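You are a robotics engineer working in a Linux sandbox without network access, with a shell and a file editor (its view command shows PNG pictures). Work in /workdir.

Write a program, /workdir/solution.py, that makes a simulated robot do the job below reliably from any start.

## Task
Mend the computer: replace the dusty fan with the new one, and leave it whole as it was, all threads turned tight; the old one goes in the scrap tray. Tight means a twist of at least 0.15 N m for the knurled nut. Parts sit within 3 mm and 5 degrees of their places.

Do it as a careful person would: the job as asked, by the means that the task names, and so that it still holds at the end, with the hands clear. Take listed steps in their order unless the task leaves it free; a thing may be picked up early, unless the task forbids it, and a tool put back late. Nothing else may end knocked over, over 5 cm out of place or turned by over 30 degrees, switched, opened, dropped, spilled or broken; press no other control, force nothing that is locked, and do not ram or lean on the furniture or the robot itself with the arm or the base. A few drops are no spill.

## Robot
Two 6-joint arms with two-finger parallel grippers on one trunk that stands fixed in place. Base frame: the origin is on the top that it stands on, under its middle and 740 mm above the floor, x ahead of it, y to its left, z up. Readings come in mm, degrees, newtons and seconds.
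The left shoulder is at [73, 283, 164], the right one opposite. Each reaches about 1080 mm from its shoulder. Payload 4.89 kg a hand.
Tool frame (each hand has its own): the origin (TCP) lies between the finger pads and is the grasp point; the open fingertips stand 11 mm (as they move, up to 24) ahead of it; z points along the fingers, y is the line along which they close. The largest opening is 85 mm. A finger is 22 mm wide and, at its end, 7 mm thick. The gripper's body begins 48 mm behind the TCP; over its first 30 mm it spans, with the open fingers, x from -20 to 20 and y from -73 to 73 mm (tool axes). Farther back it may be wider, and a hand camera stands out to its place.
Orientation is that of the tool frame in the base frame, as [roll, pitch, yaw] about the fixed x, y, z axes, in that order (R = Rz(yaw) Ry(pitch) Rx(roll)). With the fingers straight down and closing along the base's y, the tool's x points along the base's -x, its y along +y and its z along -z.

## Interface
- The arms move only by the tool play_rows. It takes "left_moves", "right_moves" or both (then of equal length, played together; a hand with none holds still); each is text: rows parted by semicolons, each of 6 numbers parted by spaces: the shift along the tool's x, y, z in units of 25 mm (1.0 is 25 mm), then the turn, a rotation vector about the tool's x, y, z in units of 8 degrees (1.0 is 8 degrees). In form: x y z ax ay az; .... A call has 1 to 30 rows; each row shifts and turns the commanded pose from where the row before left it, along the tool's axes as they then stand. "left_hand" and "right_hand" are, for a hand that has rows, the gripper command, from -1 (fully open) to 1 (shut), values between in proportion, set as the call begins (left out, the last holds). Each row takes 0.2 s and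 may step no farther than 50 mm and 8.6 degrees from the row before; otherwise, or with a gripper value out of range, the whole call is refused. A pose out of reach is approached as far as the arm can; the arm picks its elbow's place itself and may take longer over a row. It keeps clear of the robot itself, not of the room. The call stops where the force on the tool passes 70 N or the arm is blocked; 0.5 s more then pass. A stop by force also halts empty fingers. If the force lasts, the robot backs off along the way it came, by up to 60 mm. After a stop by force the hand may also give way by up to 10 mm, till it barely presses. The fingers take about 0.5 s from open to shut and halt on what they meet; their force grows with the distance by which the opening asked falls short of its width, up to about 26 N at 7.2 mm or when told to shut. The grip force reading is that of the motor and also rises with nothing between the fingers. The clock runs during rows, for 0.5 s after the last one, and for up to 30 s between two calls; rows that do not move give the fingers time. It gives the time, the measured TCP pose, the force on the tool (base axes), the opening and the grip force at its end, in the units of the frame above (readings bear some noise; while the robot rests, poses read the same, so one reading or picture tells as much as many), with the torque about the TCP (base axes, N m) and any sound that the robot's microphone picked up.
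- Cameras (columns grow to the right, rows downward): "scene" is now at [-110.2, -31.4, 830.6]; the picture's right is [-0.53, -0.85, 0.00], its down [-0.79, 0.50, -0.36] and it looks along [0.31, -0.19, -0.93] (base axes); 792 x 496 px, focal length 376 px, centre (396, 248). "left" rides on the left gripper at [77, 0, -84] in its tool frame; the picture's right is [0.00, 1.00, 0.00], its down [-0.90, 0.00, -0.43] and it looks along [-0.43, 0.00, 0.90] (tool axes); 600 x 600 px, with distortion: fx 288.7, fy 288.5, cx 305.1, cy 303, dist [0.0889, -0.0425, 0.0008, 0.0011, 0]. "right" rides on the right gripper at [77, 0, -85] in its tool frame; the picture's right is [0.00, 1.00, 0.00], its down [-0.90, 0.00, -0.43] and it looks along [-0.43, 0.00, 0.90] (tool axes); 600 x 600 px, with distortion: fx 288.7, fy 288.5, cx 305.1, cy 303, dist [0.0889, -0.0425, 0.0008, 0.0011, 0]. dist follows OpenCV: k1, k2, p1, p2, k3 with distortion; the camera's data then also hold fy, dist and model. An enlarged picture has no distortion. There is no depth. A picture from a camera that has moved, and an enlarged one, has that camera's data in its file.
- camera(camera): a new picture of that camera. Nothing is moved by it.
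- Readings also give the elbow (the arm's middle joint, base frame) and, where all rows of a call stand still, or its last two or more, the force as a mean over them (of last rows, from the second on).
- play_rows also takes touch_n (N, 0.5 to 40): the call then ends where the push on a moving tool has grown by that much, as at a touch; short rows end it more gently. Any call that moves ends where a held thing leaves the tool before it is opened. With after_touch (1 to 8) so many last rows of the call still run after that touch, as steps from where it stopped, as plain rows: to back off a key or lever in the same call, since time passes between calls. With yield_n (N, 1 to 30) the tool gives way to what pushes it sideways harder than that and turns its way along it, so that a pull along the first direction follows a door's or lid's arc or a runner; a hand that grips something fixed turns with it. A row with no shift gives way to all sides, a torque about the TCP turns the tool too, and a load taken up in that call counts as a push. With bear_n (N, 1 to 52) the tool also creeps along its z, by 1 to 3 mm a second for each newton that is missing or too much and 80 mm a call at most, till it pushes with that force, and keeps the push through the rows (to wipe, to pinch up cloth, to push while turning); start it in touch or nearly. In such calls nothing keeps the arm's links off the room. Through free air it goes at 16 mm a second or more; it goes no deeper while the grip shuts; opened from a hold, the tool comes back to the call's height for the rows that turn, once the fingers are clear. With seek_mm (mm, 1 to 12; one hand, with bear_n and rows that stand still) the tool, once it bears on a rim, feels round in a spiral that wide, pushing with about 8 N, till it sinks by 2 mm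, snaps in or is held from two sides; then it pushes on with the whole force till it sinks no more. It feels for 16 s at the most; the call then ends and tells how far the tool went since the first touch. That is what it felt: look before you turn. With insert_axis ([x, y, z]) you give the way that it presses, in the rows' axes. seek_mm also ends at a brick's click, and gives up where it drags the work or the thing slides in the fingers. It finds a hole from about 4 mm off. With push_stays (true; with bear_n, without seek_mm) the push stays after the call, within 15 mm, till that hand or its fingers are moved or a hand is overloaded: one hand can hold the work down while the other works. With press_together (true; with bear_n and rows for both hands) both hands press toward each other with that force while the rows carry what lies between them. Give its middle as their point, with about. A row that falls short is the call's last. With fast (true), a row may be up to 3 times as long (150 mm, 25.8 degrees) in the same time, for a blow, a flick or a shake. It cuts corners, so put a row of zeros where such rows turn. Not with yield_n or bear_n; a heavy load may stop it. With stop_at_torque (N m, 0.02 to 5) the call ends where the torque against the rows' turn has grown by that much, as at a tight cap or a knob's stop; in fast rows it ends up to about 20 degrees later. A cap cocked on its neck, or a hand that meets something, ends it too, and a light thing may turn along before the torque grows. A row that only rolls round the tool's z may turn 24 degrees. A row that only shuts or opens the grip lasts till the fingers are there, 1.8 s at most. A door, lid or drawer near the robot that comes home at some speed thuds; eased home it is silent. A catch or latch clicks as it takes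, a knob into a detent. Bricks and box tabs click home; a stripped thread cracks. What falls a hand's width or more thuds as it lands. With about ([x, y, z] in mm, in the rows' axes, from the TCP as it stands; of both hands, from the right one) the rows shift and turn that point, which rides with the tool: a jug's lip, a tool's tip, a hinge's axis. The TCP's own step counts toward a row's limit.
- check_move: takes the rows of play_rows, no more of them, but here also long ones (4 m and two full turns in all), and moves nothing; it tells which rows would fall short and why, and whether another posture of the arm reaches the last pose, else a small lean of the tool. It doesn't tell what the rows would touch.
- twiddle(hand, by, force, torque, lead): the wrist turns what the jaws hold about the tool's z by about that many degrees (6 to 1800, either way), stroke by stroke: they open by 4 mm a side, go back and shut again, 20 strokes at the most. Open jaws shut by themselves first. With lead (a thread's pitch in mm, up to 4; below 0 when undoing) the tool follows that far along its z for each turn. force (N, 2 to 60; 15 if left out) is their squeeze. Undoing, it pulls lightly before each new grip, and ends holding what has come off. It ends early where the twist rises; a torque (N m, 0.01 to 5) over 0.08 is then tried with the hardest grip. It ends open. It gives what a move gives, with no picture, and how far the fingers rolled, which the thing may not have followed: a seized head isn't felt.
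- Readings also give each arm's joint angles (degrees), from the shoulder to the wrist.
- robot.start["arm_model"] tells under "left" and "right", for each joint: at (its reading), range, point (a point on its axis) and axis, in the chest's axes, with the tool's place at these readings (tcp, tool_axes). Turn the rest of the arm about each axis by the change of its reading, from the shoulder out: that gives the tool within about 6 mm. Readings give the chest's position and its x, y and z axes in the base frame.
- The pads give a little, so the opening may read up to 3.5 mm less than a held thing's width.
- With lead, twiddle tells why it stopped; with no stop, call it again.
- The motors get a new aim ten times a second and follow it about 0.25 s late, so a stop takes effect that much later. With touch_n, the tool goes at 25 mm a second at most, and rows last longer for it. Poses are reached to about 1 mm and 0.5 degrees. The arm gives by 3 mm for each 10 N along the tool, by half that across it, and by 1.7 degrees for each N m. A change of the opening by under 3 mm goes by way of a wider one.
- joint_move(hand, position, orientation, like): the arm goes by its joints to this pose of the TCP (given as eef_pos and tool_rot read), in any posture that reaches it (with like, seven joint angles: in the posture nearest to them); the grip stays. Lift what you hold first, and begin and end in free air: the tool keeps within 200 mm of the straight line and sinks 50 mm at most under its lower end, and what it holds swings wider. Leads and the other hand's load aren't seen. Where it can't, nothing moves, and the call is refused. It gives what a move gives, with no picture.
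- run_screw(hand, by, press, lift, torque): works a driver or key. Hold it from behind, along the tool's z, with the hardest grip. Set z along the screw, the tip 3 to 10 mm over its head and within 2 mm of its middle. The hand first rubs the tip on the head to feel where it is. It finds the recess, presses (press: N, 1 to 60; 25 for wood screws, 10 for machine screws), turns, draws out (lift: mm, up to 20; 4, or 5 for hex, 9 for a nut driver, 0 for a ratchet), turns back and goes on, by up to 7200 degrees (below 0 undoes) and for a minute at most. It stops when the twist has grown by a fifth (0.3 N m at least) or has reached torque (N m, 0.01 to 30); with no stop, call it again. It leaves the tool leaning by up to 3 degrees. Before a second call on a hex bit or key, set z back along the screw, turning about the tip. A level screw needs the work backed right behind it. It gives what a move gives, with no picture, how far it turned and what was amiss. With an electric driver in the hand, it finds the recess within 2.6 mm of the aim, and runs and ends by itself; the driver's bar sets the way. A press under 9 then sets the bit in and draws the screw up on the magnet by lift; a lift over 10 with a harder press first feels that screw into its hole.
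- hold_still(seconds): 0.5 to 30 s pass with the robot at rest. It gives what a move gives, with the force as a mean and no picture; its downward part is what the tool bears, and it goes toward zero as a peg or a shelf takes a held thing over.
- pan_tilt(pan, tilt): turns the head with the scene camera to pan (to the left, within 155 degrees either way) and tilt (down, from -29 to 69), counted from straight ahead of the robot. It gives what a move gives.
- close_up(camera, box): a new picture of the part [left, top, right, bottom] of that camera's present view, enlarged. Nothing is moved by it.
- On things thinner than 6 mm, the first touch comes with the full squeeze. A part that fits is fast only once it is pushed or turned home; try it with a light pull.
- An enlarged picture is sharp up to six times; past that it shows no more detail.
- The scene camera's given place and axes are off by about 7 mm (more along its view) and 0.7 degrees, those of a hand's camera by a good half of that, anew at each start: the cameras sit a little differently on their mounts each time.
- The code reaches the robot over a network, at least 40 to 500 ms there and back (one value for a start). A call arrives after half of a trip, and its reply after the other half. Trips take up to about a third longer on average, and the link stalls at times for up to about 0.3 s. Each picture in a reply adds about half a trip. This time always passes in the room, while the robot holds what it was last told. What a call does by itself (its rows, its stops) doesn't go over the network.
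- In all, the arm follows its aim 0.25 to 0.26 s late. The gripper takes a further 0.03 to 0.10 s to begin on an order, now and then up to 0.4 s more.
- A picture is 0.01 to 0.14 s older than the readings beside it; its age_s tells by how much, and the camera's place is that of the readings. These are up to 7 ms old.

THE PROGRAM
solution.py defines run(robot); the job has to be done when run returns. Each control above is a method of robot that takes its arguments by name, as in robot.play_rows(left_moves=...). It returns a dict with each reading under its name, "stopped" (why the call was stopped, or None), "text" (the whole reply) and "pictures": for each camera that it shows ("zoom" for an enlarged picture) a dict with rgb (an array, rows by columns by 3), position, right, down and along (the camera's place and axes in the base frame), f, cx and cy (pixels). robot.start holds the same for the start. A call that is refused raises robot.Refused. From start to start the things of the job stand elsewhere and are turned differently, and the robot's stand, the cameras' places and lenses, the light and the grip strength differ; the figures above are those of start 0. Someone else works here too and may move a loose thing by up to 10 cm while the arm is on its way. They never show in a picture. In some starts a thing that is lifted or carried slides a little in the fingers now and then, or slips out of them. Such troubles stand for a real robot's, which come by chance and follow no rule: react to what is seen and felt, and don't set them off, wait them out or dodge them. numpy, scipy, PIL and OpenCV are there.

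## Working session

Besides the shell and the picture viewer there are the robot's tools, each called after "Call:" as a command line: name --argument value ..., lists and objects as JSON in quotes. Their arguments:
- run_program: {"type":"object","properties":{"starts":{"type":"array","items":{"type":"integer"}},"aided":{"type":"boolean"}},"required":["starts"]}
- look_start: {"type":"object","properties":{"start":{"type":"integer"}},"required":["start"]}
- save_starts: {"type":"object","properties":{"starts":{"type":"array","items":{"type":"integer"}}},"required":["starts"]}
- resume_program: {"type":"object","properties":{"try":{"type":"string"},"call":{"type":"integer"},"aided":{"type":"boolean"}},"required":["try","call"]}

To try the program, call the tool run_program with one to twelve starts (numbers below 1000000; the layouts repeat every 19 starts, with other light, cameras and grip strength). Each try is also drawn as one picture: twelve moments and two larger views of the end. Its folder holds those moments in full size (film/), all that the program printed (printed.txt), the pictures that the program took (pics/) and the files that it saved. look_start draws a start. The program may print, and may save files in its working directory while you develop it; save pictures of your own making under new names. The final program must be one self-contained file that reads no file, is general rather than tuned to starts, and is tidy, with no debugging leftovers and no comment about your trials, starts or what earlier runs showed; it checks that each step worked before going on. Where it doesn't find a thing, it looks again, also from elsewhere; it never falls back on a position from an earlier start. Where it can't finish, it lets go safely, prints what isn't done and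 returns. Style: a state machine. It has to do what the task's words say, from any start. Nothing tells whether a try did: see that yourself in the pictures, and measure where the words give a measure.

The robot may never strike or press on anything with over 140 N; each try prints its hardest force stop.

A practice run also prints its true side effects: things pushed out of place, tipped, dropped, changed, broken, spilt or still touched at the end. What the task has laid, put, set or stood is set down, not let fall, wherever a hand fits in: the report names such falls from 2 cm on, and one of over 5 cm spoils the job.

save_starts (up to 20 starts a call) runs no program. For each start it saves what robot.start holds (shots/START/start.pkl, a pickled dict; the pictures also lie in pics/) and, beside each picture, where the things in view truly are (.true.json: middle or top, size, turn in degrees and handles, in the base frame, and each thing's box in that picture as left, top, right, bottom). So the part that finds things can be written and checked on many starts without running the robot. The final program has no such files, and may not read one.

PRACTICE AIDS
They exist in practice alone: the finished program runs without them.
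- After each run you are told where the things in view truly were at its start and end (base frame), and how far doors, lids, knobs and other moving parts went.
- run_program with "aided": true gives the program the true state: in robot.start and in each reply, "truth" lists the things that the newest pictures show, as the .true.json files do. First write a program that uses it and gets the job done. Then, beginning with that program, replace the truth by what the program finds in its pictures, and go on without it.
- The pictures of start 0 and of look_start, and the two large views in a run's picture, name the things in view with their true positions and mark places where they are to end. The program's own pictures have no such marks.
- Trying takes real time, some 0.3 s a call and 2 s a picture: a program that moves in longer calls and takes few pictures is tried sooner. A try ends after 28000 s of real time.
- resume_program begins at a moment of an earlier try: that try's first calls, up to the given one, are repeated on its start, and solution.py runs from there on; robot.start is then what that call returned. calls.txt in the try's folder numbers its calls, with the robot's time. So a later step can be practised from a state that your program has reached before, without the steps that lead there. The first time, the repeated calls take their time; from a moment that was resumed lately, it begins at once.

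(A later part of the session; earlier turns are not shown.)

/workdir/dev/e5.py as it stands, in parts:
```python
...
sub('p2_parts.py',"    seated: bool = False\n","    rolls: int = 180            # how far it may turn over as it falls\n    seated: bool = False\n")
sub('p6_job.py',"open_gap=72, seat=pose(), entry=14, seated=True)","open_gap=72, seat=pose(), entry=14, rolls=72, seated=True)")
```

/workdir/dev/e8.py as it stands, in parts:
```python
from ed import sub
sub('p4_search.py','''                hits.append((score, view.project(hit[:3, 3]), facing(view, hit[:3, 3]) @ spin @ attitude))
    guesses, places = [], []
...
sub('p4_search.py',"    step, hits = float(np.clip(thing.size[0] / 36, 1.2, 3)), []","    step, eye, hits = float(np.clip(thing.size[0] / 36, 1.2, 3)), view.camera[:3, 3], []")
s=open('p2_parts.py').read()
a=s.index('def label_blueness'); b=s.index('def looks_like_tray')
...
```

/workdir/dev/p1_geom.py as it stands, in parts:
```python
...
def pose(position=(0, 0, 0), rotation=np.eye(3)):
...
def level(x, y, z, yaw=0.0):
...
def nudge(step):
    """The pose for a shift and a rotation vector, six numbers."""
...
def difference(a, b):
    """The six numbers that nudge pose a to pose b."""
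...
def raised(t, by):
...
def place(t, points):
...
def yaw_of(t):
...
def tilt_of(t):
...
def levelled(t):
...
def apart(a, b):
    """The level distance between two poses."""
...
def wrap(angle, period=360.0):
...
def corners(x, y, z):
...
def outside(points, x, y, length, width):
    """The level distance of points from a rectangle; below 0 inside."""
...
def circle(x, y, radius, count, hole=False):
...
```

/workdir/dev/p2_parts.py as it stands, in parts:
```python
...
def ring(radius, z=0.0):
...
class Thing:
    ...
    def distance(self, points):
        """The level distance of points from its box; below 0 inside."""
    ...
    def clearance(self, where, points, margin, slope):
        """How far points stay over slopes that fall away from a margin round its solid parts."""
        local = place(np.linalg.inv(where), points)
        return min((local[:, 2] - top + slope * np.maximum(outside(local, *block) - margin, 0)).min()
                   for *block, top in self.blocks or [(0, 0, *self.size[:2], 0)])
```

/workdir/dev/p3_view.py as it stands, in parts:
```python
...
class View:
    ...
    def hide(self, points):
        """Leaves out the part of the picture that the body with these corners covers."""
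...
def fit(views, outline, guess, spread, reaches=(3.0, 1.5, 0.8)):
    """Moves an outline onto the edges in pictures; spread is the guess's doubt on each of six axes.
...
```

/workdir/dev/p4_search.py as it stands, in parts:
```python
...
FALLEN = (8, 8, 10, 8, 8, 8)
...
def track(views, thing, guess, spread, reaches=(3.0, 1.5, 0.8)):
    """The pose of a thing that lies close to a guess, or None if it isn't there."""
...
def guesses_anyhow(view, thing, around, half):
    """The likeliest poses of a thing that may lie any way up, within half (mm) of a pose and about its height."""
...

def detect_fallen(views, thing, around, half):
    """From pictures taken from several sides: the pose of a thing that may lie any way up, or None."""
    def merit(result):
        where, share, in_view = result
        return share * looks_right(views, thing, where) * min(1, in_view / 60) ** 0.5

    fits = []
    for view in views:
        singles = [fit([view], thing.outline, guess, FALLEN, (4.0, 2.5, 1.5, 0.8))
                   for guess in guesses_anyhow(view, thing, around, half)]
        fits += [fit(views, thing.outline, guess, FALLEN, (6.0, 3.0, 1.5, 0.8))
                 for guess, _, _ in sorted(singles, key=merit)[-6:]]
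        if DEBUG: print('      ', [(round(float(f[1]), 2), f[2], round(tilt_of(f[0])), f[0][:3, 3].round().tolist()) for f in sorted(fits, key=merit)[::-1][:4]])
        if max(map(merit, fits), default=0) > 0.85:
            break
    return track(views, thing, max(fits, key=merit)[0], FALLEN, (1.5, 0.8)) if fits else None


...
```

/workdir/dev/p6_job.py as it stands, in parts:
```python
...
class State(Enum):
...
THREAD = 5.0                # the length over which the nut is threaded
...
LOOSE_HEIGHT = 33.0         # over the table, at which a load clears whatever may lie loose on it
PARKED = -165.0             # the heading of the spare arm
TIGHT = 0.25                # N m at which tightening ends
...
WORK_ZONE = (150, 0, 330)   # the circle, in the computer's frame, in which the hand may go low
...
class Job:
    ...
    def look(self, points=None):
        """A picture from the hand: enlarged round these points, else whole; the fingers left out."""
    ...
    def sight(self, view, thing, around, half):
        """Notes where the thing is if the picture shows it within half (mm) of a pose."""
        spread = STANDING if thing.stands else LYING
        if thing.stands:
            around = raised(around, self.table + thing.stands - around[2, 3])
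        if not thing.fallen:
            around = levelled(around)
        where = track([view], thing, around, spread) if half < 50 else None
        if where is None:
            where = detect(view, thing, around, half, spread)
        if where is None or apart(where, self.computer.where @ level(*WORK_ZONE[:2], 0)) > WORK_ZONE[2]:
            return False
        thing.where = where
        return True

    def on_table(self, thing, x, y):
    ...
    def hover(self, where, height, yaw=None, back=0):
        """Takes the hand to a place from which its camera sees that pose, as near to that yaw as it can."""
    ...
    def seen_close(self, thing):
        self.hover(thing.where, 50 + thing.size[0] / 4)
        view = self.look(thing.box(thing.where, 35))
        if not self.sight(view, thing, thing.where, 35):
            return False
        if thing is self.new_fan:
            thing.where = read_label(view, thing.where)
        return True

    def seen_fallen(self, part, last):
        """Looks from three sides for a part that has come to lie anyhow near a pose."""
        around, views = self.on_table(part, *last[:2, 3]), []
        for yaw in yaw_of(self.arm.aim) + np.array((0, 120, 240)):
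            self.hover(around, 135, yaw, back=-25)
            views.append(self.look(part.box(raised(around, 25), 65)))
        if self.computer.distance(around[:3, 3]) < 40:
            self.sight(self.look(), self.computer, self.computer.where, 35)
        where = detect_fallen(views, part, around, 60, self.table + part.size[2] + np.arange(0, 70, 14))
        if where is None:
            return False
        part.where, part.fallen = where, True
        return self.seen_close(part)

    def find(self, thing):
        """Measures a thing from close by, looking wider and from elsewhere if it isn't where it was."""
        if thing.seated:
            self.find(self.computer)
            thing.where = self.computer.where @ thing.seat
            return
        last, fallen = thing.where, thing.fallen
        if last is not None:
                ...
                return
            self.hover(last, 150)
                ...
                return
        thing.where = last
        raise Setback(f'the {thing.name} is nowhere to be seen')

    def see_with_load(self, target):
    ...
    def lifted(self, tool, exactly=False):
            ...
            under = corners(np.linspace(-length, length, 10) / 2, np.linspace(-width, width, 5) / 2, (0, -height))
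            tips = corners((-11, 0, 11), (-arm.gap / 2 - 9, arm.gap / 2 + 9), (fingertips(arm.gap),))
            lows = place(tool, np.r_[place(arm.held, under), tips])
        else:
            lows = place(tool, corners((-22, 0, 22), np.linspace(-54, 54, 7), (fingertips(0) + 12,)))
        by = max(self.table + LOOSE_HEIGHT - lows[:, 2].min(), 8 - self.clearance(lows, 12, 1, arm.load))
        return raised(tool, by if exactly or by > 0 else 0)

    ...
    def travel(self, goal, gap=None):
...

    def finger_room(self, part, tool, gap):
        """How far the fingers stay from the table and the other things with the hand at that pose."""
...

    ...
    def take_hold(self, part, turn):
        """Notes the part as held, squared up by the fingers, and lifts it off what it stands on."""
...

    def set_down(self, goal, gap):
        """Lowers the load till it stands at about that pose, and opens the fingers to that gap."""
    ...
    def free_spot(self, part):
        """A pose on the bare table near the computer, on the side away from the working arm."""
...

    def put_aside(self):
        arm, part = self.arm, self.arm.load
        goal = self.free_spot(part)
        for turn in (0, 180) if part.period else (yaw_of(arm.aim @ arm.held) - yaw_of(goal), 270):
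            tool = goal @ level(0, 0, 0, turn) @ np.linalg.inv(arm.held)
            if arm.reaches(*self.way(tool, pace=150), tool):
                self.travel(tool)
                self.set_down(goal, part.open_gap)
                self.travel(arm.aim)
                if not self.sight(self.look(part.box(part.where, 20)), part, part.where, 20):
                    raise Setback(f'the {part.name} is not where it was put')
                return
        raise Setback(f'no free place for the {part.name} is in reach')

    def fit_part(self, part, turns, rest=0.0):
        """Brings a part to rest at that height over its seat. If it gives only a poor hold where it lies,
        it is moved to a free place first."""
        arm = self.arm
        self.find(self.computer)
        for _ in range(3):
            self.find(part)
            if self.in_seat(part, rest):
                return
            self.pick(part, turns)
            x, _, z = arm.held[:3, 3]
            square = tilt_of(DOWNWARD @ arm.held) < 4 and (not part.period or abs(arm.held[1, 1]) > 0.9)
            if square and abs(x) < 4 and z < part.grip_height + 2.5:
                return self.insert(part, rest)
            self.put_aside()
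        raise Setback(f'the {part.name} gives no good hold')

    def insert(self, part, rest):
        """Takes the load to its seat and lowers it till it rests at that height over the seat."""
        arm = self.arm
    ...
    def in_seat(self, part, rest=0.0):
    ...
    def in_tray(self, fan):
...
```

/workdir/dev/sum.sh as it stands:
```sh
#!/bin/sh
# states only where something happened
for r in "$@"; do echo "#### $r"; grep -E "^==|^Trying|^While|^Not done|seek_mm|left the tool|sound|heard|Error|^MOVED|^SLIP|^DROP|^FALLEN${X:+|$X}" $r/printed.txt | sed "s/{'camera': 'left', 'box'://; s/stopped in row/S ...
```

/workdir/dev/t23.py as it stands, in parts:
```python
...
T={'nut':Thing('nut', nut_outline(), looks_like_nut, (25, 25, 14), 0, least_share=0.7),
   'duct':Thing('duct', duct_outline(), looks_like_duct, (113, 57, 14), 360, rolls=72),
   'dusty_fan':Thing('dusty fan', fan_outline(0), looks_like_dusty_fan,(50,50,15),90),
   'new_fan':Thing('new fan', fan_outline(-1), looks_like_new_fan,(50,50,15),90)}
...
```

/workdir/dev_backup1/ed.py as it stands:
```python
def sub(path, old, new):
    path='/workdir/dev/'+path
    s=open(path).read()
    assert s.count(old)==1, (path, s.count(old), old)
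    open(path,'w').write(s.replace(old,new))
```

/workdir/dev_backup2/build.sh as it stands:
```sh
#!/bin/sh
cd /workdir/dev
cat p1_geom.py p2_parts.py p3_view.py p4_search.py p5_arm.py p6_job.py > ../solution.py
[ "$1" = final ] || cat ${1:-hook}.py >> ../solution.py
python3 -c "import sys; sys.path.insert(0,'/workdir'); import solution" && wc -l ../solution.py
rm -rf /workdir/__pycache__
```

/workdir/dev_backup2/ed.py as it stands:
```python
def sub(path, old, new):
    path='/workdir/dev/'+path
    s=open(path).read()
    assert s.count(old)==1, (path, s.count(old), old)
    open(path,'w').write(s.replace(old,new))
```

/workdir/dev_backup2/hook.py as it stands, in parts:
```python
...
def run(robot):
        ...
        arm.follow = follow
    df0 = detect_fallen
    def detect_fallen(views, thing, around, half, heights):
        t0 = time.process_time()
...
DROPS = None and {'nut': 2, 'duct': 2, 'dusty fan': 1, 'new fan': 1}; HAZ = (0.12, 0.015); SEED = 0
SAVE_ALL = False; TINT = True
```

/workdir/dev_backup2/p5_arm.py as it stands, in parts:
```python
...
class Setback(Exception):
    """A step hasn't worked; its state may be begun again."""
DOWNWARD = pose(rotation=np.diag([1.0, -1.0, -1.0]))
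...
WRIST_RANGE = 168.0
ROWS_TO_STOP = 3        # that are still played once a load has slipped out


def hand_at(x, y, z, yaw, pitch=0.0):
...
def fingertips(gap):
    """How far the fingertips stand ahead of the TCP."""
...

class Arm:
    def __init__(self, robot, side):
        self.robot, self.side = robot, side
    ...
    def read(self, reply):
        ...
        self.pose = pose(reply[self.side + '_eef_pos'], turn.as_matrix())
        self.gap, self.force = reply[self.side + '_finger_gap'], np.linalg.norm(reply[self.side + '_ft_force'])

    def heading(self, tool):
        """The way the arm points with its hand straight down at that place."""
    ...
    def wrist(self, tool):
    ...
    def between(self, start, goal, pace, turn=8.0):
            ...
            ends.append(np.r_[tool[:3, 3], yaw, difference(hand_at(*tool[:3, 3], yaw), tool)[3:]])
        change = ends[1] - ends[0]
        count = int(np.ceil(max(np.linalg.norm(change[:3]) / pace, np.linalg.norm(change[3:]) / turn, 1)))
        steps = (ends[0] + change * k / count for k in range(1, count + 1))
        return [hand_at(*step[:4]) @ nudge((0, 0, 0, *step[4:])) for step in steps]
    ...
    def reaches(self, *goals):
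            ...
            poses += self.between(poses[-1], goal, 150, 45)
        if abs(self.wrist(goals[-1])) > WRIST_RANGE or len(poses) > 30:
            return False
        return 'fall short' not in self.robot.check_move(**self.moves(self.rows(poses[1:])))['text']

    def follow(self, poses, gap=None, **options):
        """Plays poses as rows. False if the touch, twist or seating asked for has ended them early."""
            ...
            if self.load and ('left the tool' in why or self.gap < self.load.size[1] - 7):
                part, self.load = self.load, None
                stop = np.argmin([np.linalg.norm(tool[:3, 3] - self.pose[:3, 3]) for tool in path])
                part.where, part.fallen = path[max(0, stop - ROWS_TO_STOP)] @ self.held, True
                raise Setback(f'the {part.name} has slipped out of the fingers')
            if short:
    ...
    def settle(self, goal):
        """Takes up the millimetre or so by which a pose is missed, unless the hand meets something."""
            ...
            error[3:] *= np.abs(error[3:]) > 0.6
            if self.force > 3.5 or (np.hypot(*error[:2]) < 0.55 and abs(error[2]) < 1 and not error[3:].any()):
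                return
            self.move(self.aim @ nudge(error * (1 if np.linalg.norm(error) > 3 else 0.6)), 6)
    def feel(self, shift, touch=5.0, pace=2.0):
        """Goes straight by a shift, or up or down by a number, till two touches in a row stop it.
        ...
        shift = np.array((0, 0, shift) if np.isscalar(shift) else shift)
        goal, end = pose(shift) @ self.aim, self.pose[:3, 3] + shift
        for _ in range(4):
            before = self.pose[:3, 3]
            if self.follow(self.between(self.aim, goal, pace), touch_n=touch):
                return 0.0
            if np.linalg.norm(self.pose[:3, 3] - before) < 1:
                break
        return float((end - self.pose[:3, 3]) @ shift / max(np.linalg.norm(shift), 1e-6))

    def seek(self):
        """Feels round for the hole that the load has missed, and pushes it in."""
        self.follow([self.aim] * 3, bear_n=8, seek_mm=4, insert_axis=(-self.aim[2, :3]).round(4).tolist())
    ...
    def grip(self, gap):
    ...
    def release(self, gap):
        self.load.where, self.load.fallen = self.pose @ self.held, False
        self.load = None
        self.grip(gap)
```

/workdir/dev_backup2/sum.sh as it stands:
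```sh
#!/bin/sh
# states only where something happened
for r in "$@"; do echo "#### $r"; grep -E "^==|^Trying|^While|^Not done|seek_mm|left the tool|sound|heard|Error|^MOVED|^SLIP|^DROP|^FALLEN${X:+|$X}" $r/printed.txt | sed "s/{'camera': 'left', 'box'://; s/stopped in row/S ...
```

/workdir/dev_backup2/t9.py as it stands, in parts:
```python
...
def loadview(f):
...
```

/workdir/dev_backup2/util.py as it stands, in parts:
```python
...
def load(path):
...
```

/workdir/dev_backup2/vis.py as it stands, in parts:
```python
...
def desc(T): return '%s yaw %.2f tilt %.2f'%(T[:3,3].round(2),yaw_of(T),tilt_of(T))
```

```bash
cd /workdir/dev; cat > e9.py <<'E'
from ed import sub
sub('p4_search.py','''def detect_fallen(''','''def tumbled(thing, where):
    """A thing's pose, tipped round its middle by all angles and to all sides."""
    up = pose((0, 0, thing.size[2] / 2))
    return [where @ np.linalg.inv(up) @ nudge((0, 0, 0, *angle * axis, 0)) @ up for angle in range(20, 180, 22)
            for axis in circle(0, 0, 1, round(16 * np.sin(np.radians(angle))))[:, 2:]]


def detect_fallen(''')
sub('p4_search.py','''    fits = []
    for view in views:
        singles = [fit([view], thing.outline, guess, FALLEN, (4.0, 2.5, 1.5, 0.8))
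                   for guess in guesses_anyhow(view, thing, around, half)]
        fits += [fit(views, thing.outline, guess, FALLEN, (6.0, 3.0, 1.5, 0.8))
                 for guess, _, _ in sorted(singles, key=merit)[-6:]]
        if DEBUG: print('      ', [(round(float(f[1]), 2), f[2], round(tilt_of(f[0])), f[0][:3, 3].round().tolist()) for f in sorted(fits, key=merit)[::-1][:4]])
        if max(map(merit, fits), default=0) > 0.85:
            break
    return track(views, thing, max(fits, key=merit)[0], FALLEN, (1.5, 0.8)) if fits else None
''','''    def best(count, seen_in, guesses, reach):
        fits = [fit(seen_in, thing.outline, guess, FALLEN, (reach, 3.0, 1.5, 0.8)) for guess in guesses]
        return sorted(fits, key=merit)[-count:]

    winner = (around, 0, 0)
    for view in views:
        singles = best(6, [view], guesses_anyhow(view, thing, around, half), 4.0)
        winner = max([winner] + best(1, views, [where for where, _, _ in singles], 6.0), key=merit)
        if DEBUG: print('      ', desc(winner[0]), winner[1:])
        if merit(winner) > 0.85:
            break
    if merit(winner) < 0.75:
        winner = max([winner] + best(1, views, tumbled(thing, winner[0]), 6.0), key=merit)
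        if DEBUG: print('      T', desc(winner[0]), winner[1:])
    return track(views, thing, winner[0], FALLEN, (1.5, 0.8))
''')
E
python3 e9.py
cd /workdir; export OMP_NUM_THREADS=1 OPENBLAS_NUM_THREADS=1; D=1 timeout 560 python3 dev/t23.py 0 1 "025_start117 386"; cat > dev/t28.py <<'E'
import os, sys; sys.path.insert(0,'/workdir/dev')
from t23 import *
vis.DEBUG=True
fs=['runs/022_start101/fallen_%d_new_fan.pkl'%k for k in (284,286,288)]
vs=[loadview(f) for f in fs]; print(vs[0][1]['truth']['fan'],vs[0][1]['where'][:3,3]); t0=time.time()
w=detect_fallen([v for v,_ in vs],T['new_fan'],level(*vs[0][1]['where'][:2,3],35),80); print(w is not None and desc(w),time.time()-t0)
E
python3 dev/t28.py
```

```text
       [305.9  16.7  29.9] yaw 36.32 tilt 46.02 (np.float64(0.4489795918367347), 245)
       [305.9  16.7  29.9] yaw 36.32 tilt 46.02 (np.float64(0.4489795918367347), 245)
       [312.1  10.4  13.3] yaw 154.42 tilt 120.22 (np.float64(0.4492753623188406), 276)
      T [313.4   7.8  23. ] yaw 90.20 tilt 92.87 (np.float64(0.7478991596638656), 238)
025_start117 386 nut ok  [-0.9 -0.2  0.4] tilt 93/90 share 0.74 31s
{'name': 'fan', 'centre': [189.0, -69.0, 18.0], 'size': [50.0, 50.0, 15.0], 'yaw': -168.0, 'tilt': 180, 'foot_top_z': [10.0, 25.0]} [179.5   6.4  20.2]
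       [189.  -69.1  10.4] yaw -167.28 tilt 179.53 (np.float64(0.8346153846153846), 520)
       [189.  -69.1  10.4] yaw -167.28 tilt 179.53 (np.float64(0.8346153846153846), 520)
       [189.  -69.1  10.4] yaw -167.28 tilt 179.53 (np.float64(0.8346153846153846), 520)
[189.  -69.1  10.4] yaw -167.29 tilt 179.52 49.190274238586426
```

```bash
cd /workdir/dev; cat > e10.py <<'E'
from ed import sub
def between(path,a,b,new):
    s=open(path).read(); i=s.index(a); j=s.index(b,i); open(path,'w').write(s[:i]+new+s[j:])

# ---- things
between('p2_parts.py','        local = place(np.linalg.inv(where), points)\n        return min(','@@@' if False else '[(0, 0, *self.size[:2], 0)])',
'''        to_level = np.linalg.inv(levelled(where))
        local, box = place(to_level, points), self.box(to_level @ where)
        return min((local[:, 2] - top + slope * np.maximum(outside(local, *block) - margin, 0)).min()
                   for *block, top in self.blocks or ''')
sub('p2_parts.py','[(0, 0, *self.size[:2], 0)])','[(*box.mean(0)[:2], *np.ptp(box, axis=0)[:2], box[:, 2].max())])')

# ---- arm
sub('p5_arm.py',"ROWS_TO_STOP = 3        # that are still played once a load has slipped out\n",
'''ROWS_TO_STOP = 4        # that are still played once a load has slipped out
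# Points on the hand behind its fingers, in the tool's frame: knuckles, body and camera.
HAND = np.r_[corners((-20, 0, 20), np.linspace(-75, 75, 9), (-48,)),
             corners((-40, 0, 40), range(-40, 41, 20), (-78, -100, -125, -150)),
             corners((60, 80, 100), (-25, 0, 25), (-70,))]
''')
sub('p5_arm.py','''class Arm:
''','''def finger_ends(gap):
    return corners((-11, 0, 11), (-gap / 2 - 9, gap / 2 + 9), (fingertips(gap),))


def pitch_in(tool, where):
    """How far a thing leans, about the line along which the fingers close, from standing square to the hand."""
    x, _, z = tool[:3, :3].T @ where[:3, 2]
    return float(np.degrees(np.arctan2(-x, -z)))


class Arm:
''')
sub('p5_arm.py',"reply[self.side + '_finger_gap'], np.linalg.norm(reply[self.side + '_ft_force'])","reply[self.side + '_finger_gap'], np.array(reply[self.side + '_ft_force'])")
sub('p5_arm.py',"""        change = ends[1] - ends[0]
""","""        change = ends[1] - ends[0]
        turn /= 1 + max(np.linalg.norm(end[4:]) for end in ends) / 150
""")
sub('p5_arm.py',"""        if abs(self.wrist(goals[-1])) > WRIST_RANGE or len(poses) > 30:
            return False
""","""        outward = goals[-1][:3, 2] @ level(0, 0, 0, self.heading(goals[-1]))[:3, 0]    # the wrist hangs low if large
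        if abs(self.wrist(goals[-1])) > WRIST_RANGE or outward > 0.55 or len(poses) > 30:
            return False
""")
sub('p5_arm.py',"""                part.where, part.fallen = path[max(0, stop - ROWS_TO_STOP)] @ self.held, True
""","""                part.where, part.fallen = path[max(0, stop - ROWS_TO_STOP * bool(why))] @ self.held, True
""")
sub('p5_arm.py',"""            if self.force > 3.5 or (np.hypot(*error[:2]) < 0.55 and abs(error[2]) < 1 and not error[3:].any()):
""","""            there = np.hypot(*error[:2]) < 0.55 and abs(error[2]) < 1 and not error[3:].any()
            if there or np.linalg.norm(self.force) > 3.5:
""")
between('p5_arm.py','        goal, end = pose(shift)','    def seek','''        goal, end = pose(shift) @ self.aim, self.pose[:3, 3] + shift
        way = shift / max(np.linalg.norm(shift), 1e-6)
        for _ in range(5):
            before, backing_off = self.pose[:3, 3], self.force @ way > 1.5
            if self.follow(self.between(self.aim, goal, pace), touch_n=touch):
                return 0.0
            if np.linalg.norm(self.pose[:3, 3] - before) < 1 and not backing_off:
                break
        return float((end - self.pose[:3, 3]) @ way)

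''')
sub('p5_arm.py',"""        self.load.where, self.load.fallen = self.pose @ self.held, False
        self.load = None
""","""        part, self.load = self.load, None
        part.where = self.pose @ self.held
        part.fallen = tilt_of(part.where) > 6
""")

# ---- job
J='p6_job.py'
sub(J,"""        view = self.look(thing.box(thing.where, 35))
        if not self.sight(view, thing, thing.where, 35):
""","""        view = self.look(thing.box(thing.where, 35))
        for part in self.things:
            if part.fallen and thing.stands:
                view.hide(part.box(part.where, 2))
        if not self.sight(view, thing, thing.where, 35):
""")
between(J,'    def seen_fallen','    def find(','''    def seen_fallen(self, part, near):
        """Looks from four sides for a part that has come to lie anyhow near a pose."""
        around, views = level(*near[:2, 3], self.table + 35), []
        reach = FALL_REACH + part.size[0] / 2
        for yaw in yaw_of(self.arm.aim) + np.arange(0, 360, 90):
            self.hover(around, 190, yaw, back=45)
            views.append(self.look(place(around, ring(reach))))
        where = detect_fallen(views, part, around, FALL_REACH)
        if where is None or not self.in_zone(where):
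            return False
        part.where, part.fallen = where, True
        return tilt_of(where) > 40 or self.seen_close(part)

''')
sub(J,"""        if where is None or apart(where, self.computer.where @ level(*WORK_ZONE[:2], 0)) > WORK_ZONE[2]:
            return False
        thing.where = where
        return True
""","""        if where is None or not self.in_zone(where):
            return False
        thing.where = where
        return True

    def in_zone(self, where):
        return apart(where, self.computer.where @ level(*WORK_ZONE[:2], 0)) < WORK_ZONE[2]
""")
sub(J,"""        thing.where = last
        raise Setback(f'the {thing.name} is nowhere to be seen')
""","""        if fallen:
            for x, y in corners((-70, 70), (-70, 70), (0,))[:, :2]:
                if self.seen_fallen(thing, level(x, y, 0) @ last):
                    return
        thing.where = last
        raise Setback(f'the {thing.name} is nowhere to be seen')
""")
sub(J,"PARKED = -165.0 ","FALL_REACH = 90.0           # how far from where it slipped a part is first looked for\nTIPPING = 30.0              # degrees by which the hand may pitch as it sets a part down\nPARKED = -165.0 ")
between(J,"            tips = corners((-11, 0, 11), (-arm.gap","        by = max(self.table","""            lows = np.r_[place(arm.held, under), finger_ends(arm.gap)]
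        else:
            lows = corners((-22, 0, 22), np.linspace(-54, 54, 7), (fingertips(0) + 12,))
        lows = place(tool, np.r_[lows, HAND])
""")
between(J,'    def finger_room','    def set_down','''    def hand_room(self, part, tool, gap):
        """How far the hand stays from the table and the other things as it closes on a part at that pose."""
        tip = fingertips(gap)
        side = np.r_[np.linspace((part.size[1] / 2 + 1, tip), (gap / 2 + 9, tip), 5),
                     np.linspace((gap / 2 + 9, tip), (gap / 2 + 20, tip - 38), 9), [(60, -35)]]
        fingers = place(tool, [(x, sign * y, z) for x in np.linspace(-11, 11, 6) for sign in (-1, 1) for y, z in side])
        body = place(tool, HAND)
        return min(self.clearance(fingers, 2, 4, part), fingers[:, 2].min() - self.table + 1,
                   self.clearance(body, 12, 2, part) - 3, body[:, 2].min() - self.table - 12)

    @staticmethod
    def stances(part):
        """Turns of the hand on a part, each with the hand's orientation and how odd that is: square to the
        part, or pitched, or rolled less than the part."""
        up = part.where[2, :3]
        first, step = (0, min(part.period, 180)) if part.period else (np.degrees(np.arctan2(up[1], up[0])), 30)
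        for turn in first + np.arange(0, 360, step):
            x, y, z = (part.where @ level(0, 0, 0, turn))[:3, 1]
            yaw, roll = np.degrees(np.arctan2(-x, y)), np.degrees(np.arctan2(z, np.hypot(x, y)))
            slack = np.clip(roll, -450 / part.size[1], 450 / part.size[1])     # till one pad sits 8 mm over the other
            for less in (0, slack) if abs(roll) > 4 else (0,):
                rolled = level(0, 0, 0, yaw) @ nudge((0, 0, 0, roll - less, 0, 0)) @ DOWNWARD
                square = pitch_in(rolled, part.where)
                for pitch in (square, *range(-30, 61, 15)):
                    askew = abs(wrap(square - pitch))
                    if -31 < pitch < 61 and abs(roll - less) < 45 and part.size[0] * np.sin(np.radians(askew)) < 70:
                        odd = bool(less) + (askew > 0) + askew / 35 + abs(pitch) / 40 + abs(roll) / 20
                        yield turn, rolled @ nudge((0, 0, 0, 0, pitch, 0)), odd

    def grasps(self, part):
        """Turns and poses of the hand on a part, each with how odd it is: the plain one, deep and in the
        middle, and for a loose part others that are off the middle, shallow or askew."""
        if part.seated:
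            for turn in (0, 180):
                yield turn, part.where @ level(0, 0, part.grip_height, turn) @ DOWNWARD, 0
            return
        tip, floor = fingertips(part.size[1]), part.box(part.where)[:, 2].min()
        shifts = int(part.size[0] // 36) * (part.size[0] > 30)
        for turn, stance, odd in self.stances(part):
            bite = 6 + 2.5 * abs(np.sin(np.radians(pitch_in(stance, part.where))))
            for shift in range(-shifts, shifts + 1):
                middle = place(part.where @ level(0, 0, 0, turn), (14 * shift, 0, part.grip_height - tip + 6))
                tool = pose(middle) @ stance @ pose((0, 0, bite - tip))
                tool = raised(tool, max(0, floor + 2 - place(tool, finger_ends(part.size[1]))[:, 2].min()))
                for lift in (0, 4):
                    yield turn, raised(tool, lift), odd + bool(shift) + abs(shift) / 5 + bool(lift)

    def choose_grasp(self, part):
        """The turn and pose of the hand in the part's frame, and its opening, that suit best: with room
        for the hand, not tried in vain, and such that the part can be set down upright."""
        arm, options = self.arm, []
        for turn, tool, odd in self.grasps(part):
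            swing = abs(arm.wrist(tool) - arm.wrist(arm.aim))
            tried = sum(apart(tool, other) < 8 and abs(tool[:3, 1] @ other[:3, 1]) > 0.9 for other in self.barred)
            overturned = max(0, abs(pitch_in(tool, part.where)) - 2 * TIPPING) // 8
            for gap in (part.open_gap, part.size[1] + 7):
                room = 2 if part.seated else np.clip(self.hand_room(part, tool, gap), -10, 2)
                demerit = (2 * tried - room // 2, overturned, round(odd), part is self.new_fan and turn % 180 > 0,
                           round(odd, 1), -gap, swing)
                options.append((demerit, turn, tool, gap))
        beyond = []
        for _, turn, tool, gap in sorted(options, key=lambda option: option[0]):
            if not any(np.allclose(tool[:3, :3], other[:3, :3]) for other in beyond):
                if arm.reaches(*self.way(tool, pace=150), tool):
                    return turn, np.linalg.inv(part.where) @ tool, gap
                beyond.append(tool)
        raise Setback(f'the {part.name} is out of reach')

    def pick(self, part):
        arm = self.arm
        turn, grasp, gap = self.choose_grasp(part)

        def tool_at(back):
            return part.where @ grasp @ pose((0, 0, -back))

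        def give_up(why):
            self.barred.append(tool_at(0))
            raise Setback(why)

        def look_again():
            expected = part.where
            if not self.sight(self.look(part.box(expected, 20)), part, expected, 20) \\
                    or np.any(np.abs(difference(expected, part.where)) > (6, 6, 6, 10, 10, 10)):
                part.where = expected
                give_up(f'the {part.name} has moved')

        depth, touch = 5 + fingertips(gap) - part.box(np.linalg.inv(grasp))[:, 2].min(), 3 if part.fallen else 6
        self.travel(tool_at(depth), gap)
        if arm.feel(tool_at(depth)[2, 3] - arm.pose[2, 3], touch, 5) > 3:
            give_up(f'something is in the way over the {part.name}')
        look_again()
        arm.settle(tool_at(depth))
        short = arm.feel(tool_at(0)[:3, 3] - tool_at(depth)[:3, 3], touch)
        look_again()
        if short > (6 if self.barred else 2.5):
            give_up(f'the fingers find no room beside the {part.name}')
        arm.settle(tool_at(short + 1 if short > 2.5 else 0))
        arm.grip(0)
        if abs(arm.gap - part.size[1]) > 3.5:
            give_up(f'the fingers have missed the {part.name}')
        guarded = part.seated or part.fallen
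        self.note_held(part, turn)
        if guarded and arm.feel(part.entry + 3, 12, 3) > 4:
            arm.release(part.open_gap)
            part.fallen = True
            give_up(f'the {part.name} sticks')
        self.barred = []

    def note_held(self, part, turn):
        """Notes the part as held, squared up by the fingers."""
        arm = self.arm
        x, _, z = place(np.linalg.inv(arm.pose), part.where[:3, 3])
        arm.load, part.seated = part, False
        arm.held = nudge((x, 0, z, 0, pitch_in(arm.pose, part.where), 0)) @ DOWNWARD \\
            @ level(0, 0, 0, -turn if part.period else 0)

    def take(self, part, is_home):
        """Takes a part by a plain hold, or gives False if it lies where it belongs already. A part that
        gives no such hold where it lies is first moved to a free place, and turned upright on the way."""
        arm = self.arm
        for _ in range(6):
            self.find(part)
            if is_home():
                return False
            self.pick(part)
            x, _, z = arm.held[:3, 3]
            square = tilt_of(DOWNWARD @ arm.held) < 4 and (part is self.old_fan or abs(arm.held[1, 1]) > 0.9)
            if square and abs(x) < 4 and z < part.grip_height + 2.5 and tilt_of(part.where) < 40:
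                return True
            self.put_aside()
        raise Setback(f'the {part.name} gives no good hold')

''')
between(J,'    def put_aside','    def insert','''    def put_aside(self):
        """Sets the load down on a free place, as nearly upright as the hand can bring it."""
        arm, part = self.arm, self.arm.load
        spot = self.free_spot(part)
        pitch = np.clip(-pitch_in(np.eye(4), arm.held), -TIPPING, TIPPING)
        lows = np.r_[part.box(arm.held), finger_ends(arm.gap)]
        first = yaw_of(spot) - yaw_of(DOWNWARD @ level(0, 0, 0) @ arm.held) if False else 0
        for yaw in self.yaws_aside(spot):
            turned = hand_at(0, 0, 0, yaw, pitch)
            middle = part.box(turned @ arm.held).mean(0)
            tool = pose((*(spot[:2, 3] - middle[:2]), self.table - place(turned, lows)[:, 2].min())) @ turned
            if self.hand_room(part, tool, part.open_gap) > 0 and arm.reaches(*self.way(tool, pace=150), tool):
                self.travel(tool)
                self.set_down(tool @ arm.held, part.open_gap)
                self.travel(arm.aim)
                if not part.fallen and not self.sight(self.look(part.box(part.where, 20)), part, part.where, 20):
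                    raise Setback(f'the {part.name} is not where it was put')
                return
        raise Setback(f'no free place for the {part.name} is in reach')

    def fit_part(self, part, rest=0.0):
        """Brings a part to rest at that height over its seat."""
        def is_home():
            if part.fallen:
                self.find(self.computer)
            return self.in_seat(part, rest)

        if not part.fallen:
            self.find(self.computer)
        if self.take(part, is_home):
            self.insert(part, rest)

''')
E
grep -n "take_hold\|self.pick\|fit_part\|finger_room" p6_job.py
```

```text
255:    def finger_room(self, part, tool, gap):
286:                    room = 2 if part.seated else np.clip(self.finger_room(part, tool, gap), -10, 2)
328:        self.take_hold(part, turn)
330:    def take_hold(self, part, turn):
377:    def fit_part(self, part, turns, rest=0.0):
386:            self.pick(part, turns)
578:                    self.take_hold(nut, 0)
589:            self.pick(self.nut, range(0, 360, 30))
595:        self.pick(self.duct, (0, 180))
604:            self.pick(fan, (0, 180) if fan.seated else (0, 90, 180, 270))
618:        self.fit_part(self.new_fan, (0, 90, 180, 270))
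623:        self.fit_part(self.duct, (0, 180))
628:        self.fit_part(self.nut, range(0, 360, 30), rest=THREAD)
```

```bash
cd /workdir/dev; python3 - <<'E'
s=open('e10.py').read()
s=s.replace("""        first = yaw_of(spot) - yaw_of(DOWNWARD @ level(0, 0, 0) @ arm.held) if False else 0
        for yaw in self.yaws_aside(spot):
            turned = hand_at(0, 0, 0, yaw, pitch)
""","""        for turn in sorted(range(-135, 181, 45), key=abs):
            turned = hand_at(0, 0, 0, yaw_of(arm.aim) + turn, pitch)
""").replace("(*(spot[:2, 3] - middle[:2]), self","(*(spot - middle[:2]), self")
s=s.replace("""        def is_home():
            if part.fallen:
                self.find(self.computer)
            return self.in_seat(part, rest)

        if not part.fallen:
            self.find(self.computer)
        if self.take(part, is_home):
""","""        if not part.fallen:
            self.find(self.computer)
        if self.take(part, lambda: self.in_seat(part, rest)):
""")
s=s.replace("""        part.where, part.fallen = where, True
        return tilt_of(where) > 40""","""        part.where, part.fallen = where, True
        self.find(self.computer)
        return tilt_of(where) > 40""")
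s=s.replace("int(part.size[0] // 36) * (part.size[0] > 30)","part.size[0] // 36")
s+='''
sub(J,"""        x, y, _ = spots[cost.argmin()]
        return level(x, y, self.table + part.size[2], yaw_of(self.computer.where))
""","""        return spots[cost.argmin(), :2]
""")
sub(J,"A pose on the bare table near","A place on the bare table near")
sub(J,"self.take_hold(nut, 0)","self.note_held(nut, 0)")
sub(J,"""            start, nut.where = arm.aim, arm.pose @ DOWNWARD @ pose((0, 0, -nut.grip_height))
""","""            start = arm.aim
""")
sub(J,"nut.seated, nut.where = False, arm.pose @ DOWNWARD","nut.where = arm.pose @ DOWNWARD")
sub(J,"self.pick(self.nut, range(0, 360, 30))","self.pick(self.nut)")
sub(J,"self.pick(self.duct, (0, 180))","self.pick(self.duct)")
sub(J,"""        self.find(fan)
        if not self.in_tray(fan):
            self.pick(fan, (0, 180) if fan.seated else (0, 90, 180, 270))
""","""        if self.take(fan, self.is_scrapped):
""")
sub(J,"self.fit_part(self.new_fan, (0, 90, 180, 270))","self.fit_part(self.new_fan)")
sub(J,"self.fit_part(self.duct, (0, 180))","self.fit_part(self.duct)")
sub(J,"self.fit_part(self.nut, range(0, 360, 30), rest=THREAD)","self.fit_part(self.nut, rest=THREAD)")
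between(J,'    def in_tray(','    # ------------------------------------------------------------ the nut',"""    def is_scrapped(self):
        box = self.old_fan.box(self.old_fan.where)
        return self.tray.distance(box).max() < 0 and box[:, 2].mean() < self.tray.where[2, 3] - 5

    def check_scrapped(self):
        self.find(self.tray)
        self.find(self.old_fan)
        if not self.is_scrapped():
            raise Setback('the dusty fan is not in the tray', State.SCRAP_FAN)

""")
sub('p4_search.py',"        if DEBUG: print('      ', desc(winner[0]), winner[1:])\\n","")
sub('p4_search.py',"        if DEBUG: print('      T', desc(winner[0]), winner[1:])\\n","")
sub('hook.py',"def detect_fallen(views, thing, around, half, heights):","def detect_fallen(views, thing, around, half):")
sub('hook.py',", heights=heights)",")")
sub('hook.py',"df0(views, thing, around, half, heights)","df0(views, thing, around, half)")
sub('hook.py',"    follow1, since","""    cg0 = job.choose_grasp
    def cg(part):
        t0 = time.process_time(); turn, grasp, gap = cg0(part); tool = part.where @ grasp
        if not part.seated: print('GRASP' if part.fallen else 'grasp', part.name, 'tilt %.0f turn %.0f gap %.0f held pitch %.0f hand tilt %.0f at' % (tilt_of(part.where), turn, gap, pitch_in(tool, part.where), tilt_of(tool @ DOWNWARD)), grasp[:3, 3], 'room %.1f' % job.hand_room(part, tool, gap), '%.0fs' % (time.process_time() - t0))
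        return turn, grasp, gap
    job.choose_grasp = cg
    follow1, since""")
'''
open('e10.py','w').write(s)
E
python3 e10.py && ./build.sh && sed -i 's/\^FALLEN/^FALLEN|^GRASP/' sum.sh && grep -n "'left the tool'" -B3 -A8 p5_arm.py
```

```text
1610 ../solution.py
102-            self.read(reply)
103-            why, short = reply['stopped'] or '', 'out of reach' in reply['text']
104-            self.aim = self.pose if why or short or 'bear_n' in options else path[-1]
105:            if self.load and ('left the tool' in why or self.gap < self.load.size[1] - 7):
106-                part, self.load = self.load, None
107-                stop = np.argmin([np.linalg.norm(tool[:3, 3] - self.pose[:3, 3]) for tool in path])
108-                part.where, part.fallen = path[max(0, stop - ROWS_TO_STOP * bool(why))] @ self.held, True
109-                raise Setback(f'the {part.name} has slipped out of the fingers')
110-            if short:
111-                raise Setback('a pose is out of reach')
112-            if why and 'asked' not in why and 'seek_mm' not in options:
113-                raise Setback(why)
```

```bash
cd /workdir/dev; python3 - <<'E'
from ed import sub
sub('hook.py',"    df0 = detect_fallen\n","""    def flip(part, rounds):
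        for _ in range(rounds):
            print('FLIPPING', part.name)
            job.find(part)
            c = 4 if part is job.nut else 7.5
            part.where = part.where @ pose((0, 0, -c)) @ DOWNWARD @ pose((0, 0, c)); part.fallen = True
            sight0, job.sight = job.sight, lambda *a: True
            try:
                job.pick(part); job.put_aside()
            finally:
                job.sight = sight0; part.fallen = True
    if FLIP:
        sd0, todo = job.stow_duct, dict(FLIP)
        def stow_duct():
            for part in job.things:
                if part.name in todo: flip(part, todo.pop(part.name))
            return sd0()
        job.stow_duct = stow_duct
    df0 = detect_fallen
""")
sub('hook.py',"SAVE_ALL = False;","FLIP = {'nut': 2, 'new fan': 2}\nSAVE_ALL = False;")
E
./build.sh; sed -i 's/\^FALLEN/^FALLEN|^FLIP/' sum.sh
```

```text
1629 ../solution.py
```

Call:
run_program --starts '[120,121]' --aided true

```text
start 120: the program ran to its end; ended at 1216 s after 629 calls; force stops 0; side effects: none; picture: runs/028_start120/film.png
truly, at the start (base frame, mm): fan middle [171.0, -65.0, 18.0], turned 149.0 degrees; air duct middle [196.0, 82.0, 46.0], turned -90.0 degrees; knurled nut middle [196.0, 50.0, 60.0], turned -90.0 degrees; dusty fan middle [196.0, 110.0, 43.0], turned -90.0 degrees; scrap tray top [190.0, -287.0, 4.0], turned -100.0 degrees; vice jaw middle [790.0, 149.0, 130.0], slid to -0.0 (shut 0.0, open 80.0); vice screw bar middle [790.0, 75.0, 106.0], turned to 0.0 degrees (shut 0.0, open 200.0); computer leaflet middle [544.0, 474.0, 133.0], turned -90.0 degrees; scrap tray middle [190.0, -287.0, 13.0], turned -100.0 degrees
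truly, at the end (base frame, mm): fan middle [195.0, 113.0, 43.0], turned -92.0 degrees; air duct middle [194.0, 85.0, 46.0], turned -91.0 degrees; knurled nut middle [194.0, 52.0, 60.0], turned 9.0 degrees; dusty fan middle [190.0, -286.0, 12.0], turned -160.0 degrees; scrap tray top [190.0, -287.0, 4.0], turned -100.0 degrees; computer leaflet middle [542.0, 464.0, 135.0], turned -78.0 degrees; red patch lead middle [320.0, 480.0, 2.0]; yellow patch lead middle [320.0, 544.0, 2.0]; black patch lead middle [320.0, 608.0, 2.0]
truly, parts that move: vice jaw slides from 0 (shut) to 80 (open) mm: -0 at the start, -0 to -0 on the way, -0 at the end; vice screw bar turns from 0 (shut) to 200 (open) degrees: 0 at the start, 0 to 0 on the way, 0 at the end

start 121: the program ran to its end; ended at 1234 s after 635 calls; force stops 0; side effects: none; picture: runs/028_start121/film.png
truly, at the start (base frame, mm): fan middle [240.0, -27.0, 18.0], turned -9.0 degrees; air duct middle [196.0, 132.0, 46.0], turned -90.0 degrees; knurled nut middle [196.0, 100.0, 60.0], turned -90.0 degrees; dusty fan middle [196.0, 160.0, 43.0], turned -90.0 degrees; scrap tray top [194.0, -225.0, 4.0], turned -91.0 degrees; computer leaflet middle [556.0, 515.0, 133.0], turned -90.0 degrees; vice jaw middle [790.0, 200.0, 130.0], slid to -0.0 (shut 0.0, open 80.0); vice screw bar middle [790.0, 125.0, 106.0], turned to 0.0 degrees (shut 0.0, open 200.0); balance pan middle [870.0, 622.0, 153.0], turned 0.0 degrees; lab balance tare button middle [930.0, 501.0, 121.0], slid to -0.0 (shut 0.0, open 2.0); lab balance side door middle [971.0, 620.0, 252.0], slid to 0.0 (shut 0.0, open 108.0)
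truly, at the end (base frame, mm): fan middle [196.0, 163.0, 43.0], turned -91.0 degrees; air duct middle [195.0, 134.0, 46.0], turned -91.0 degrees; knurled nut middle [194.0, 103.0, 60.0], turned 38.0 degrees; dusty fan middle [193.0, -221.0, 12.0], turned -152.0 degrees; scrap tray top [194.0, -225.0, 4.0], turned -91.0 degrees; computer leaflet middle [556.0, 515.0, 133.0], turned -90.0 degrees; red patch lead middle [320.0, 530.0, 2.0]; yellow patch lead middle [320.0, 594.0, 2.0]
truly, parts that move: vice jaw slides from 0 (shut) to 80 (open) mm: -0 at the start, -0 to -0 on the way, -0 at the end; vice screw bar turns from 0 (shut) to 200 (open) degrees: 0 at the start, 0 to 0 on the way, 0 at the end; lab balance tare button slides from 0 (shut) to 2 (open) mm: -0 at the start, -0 to -0 on the way, -0 at the end; lab balance side door slides from 0 (shut) to 108 (open) mm: 0 at the start, 0 to 0 on the way, 0 at the end
```

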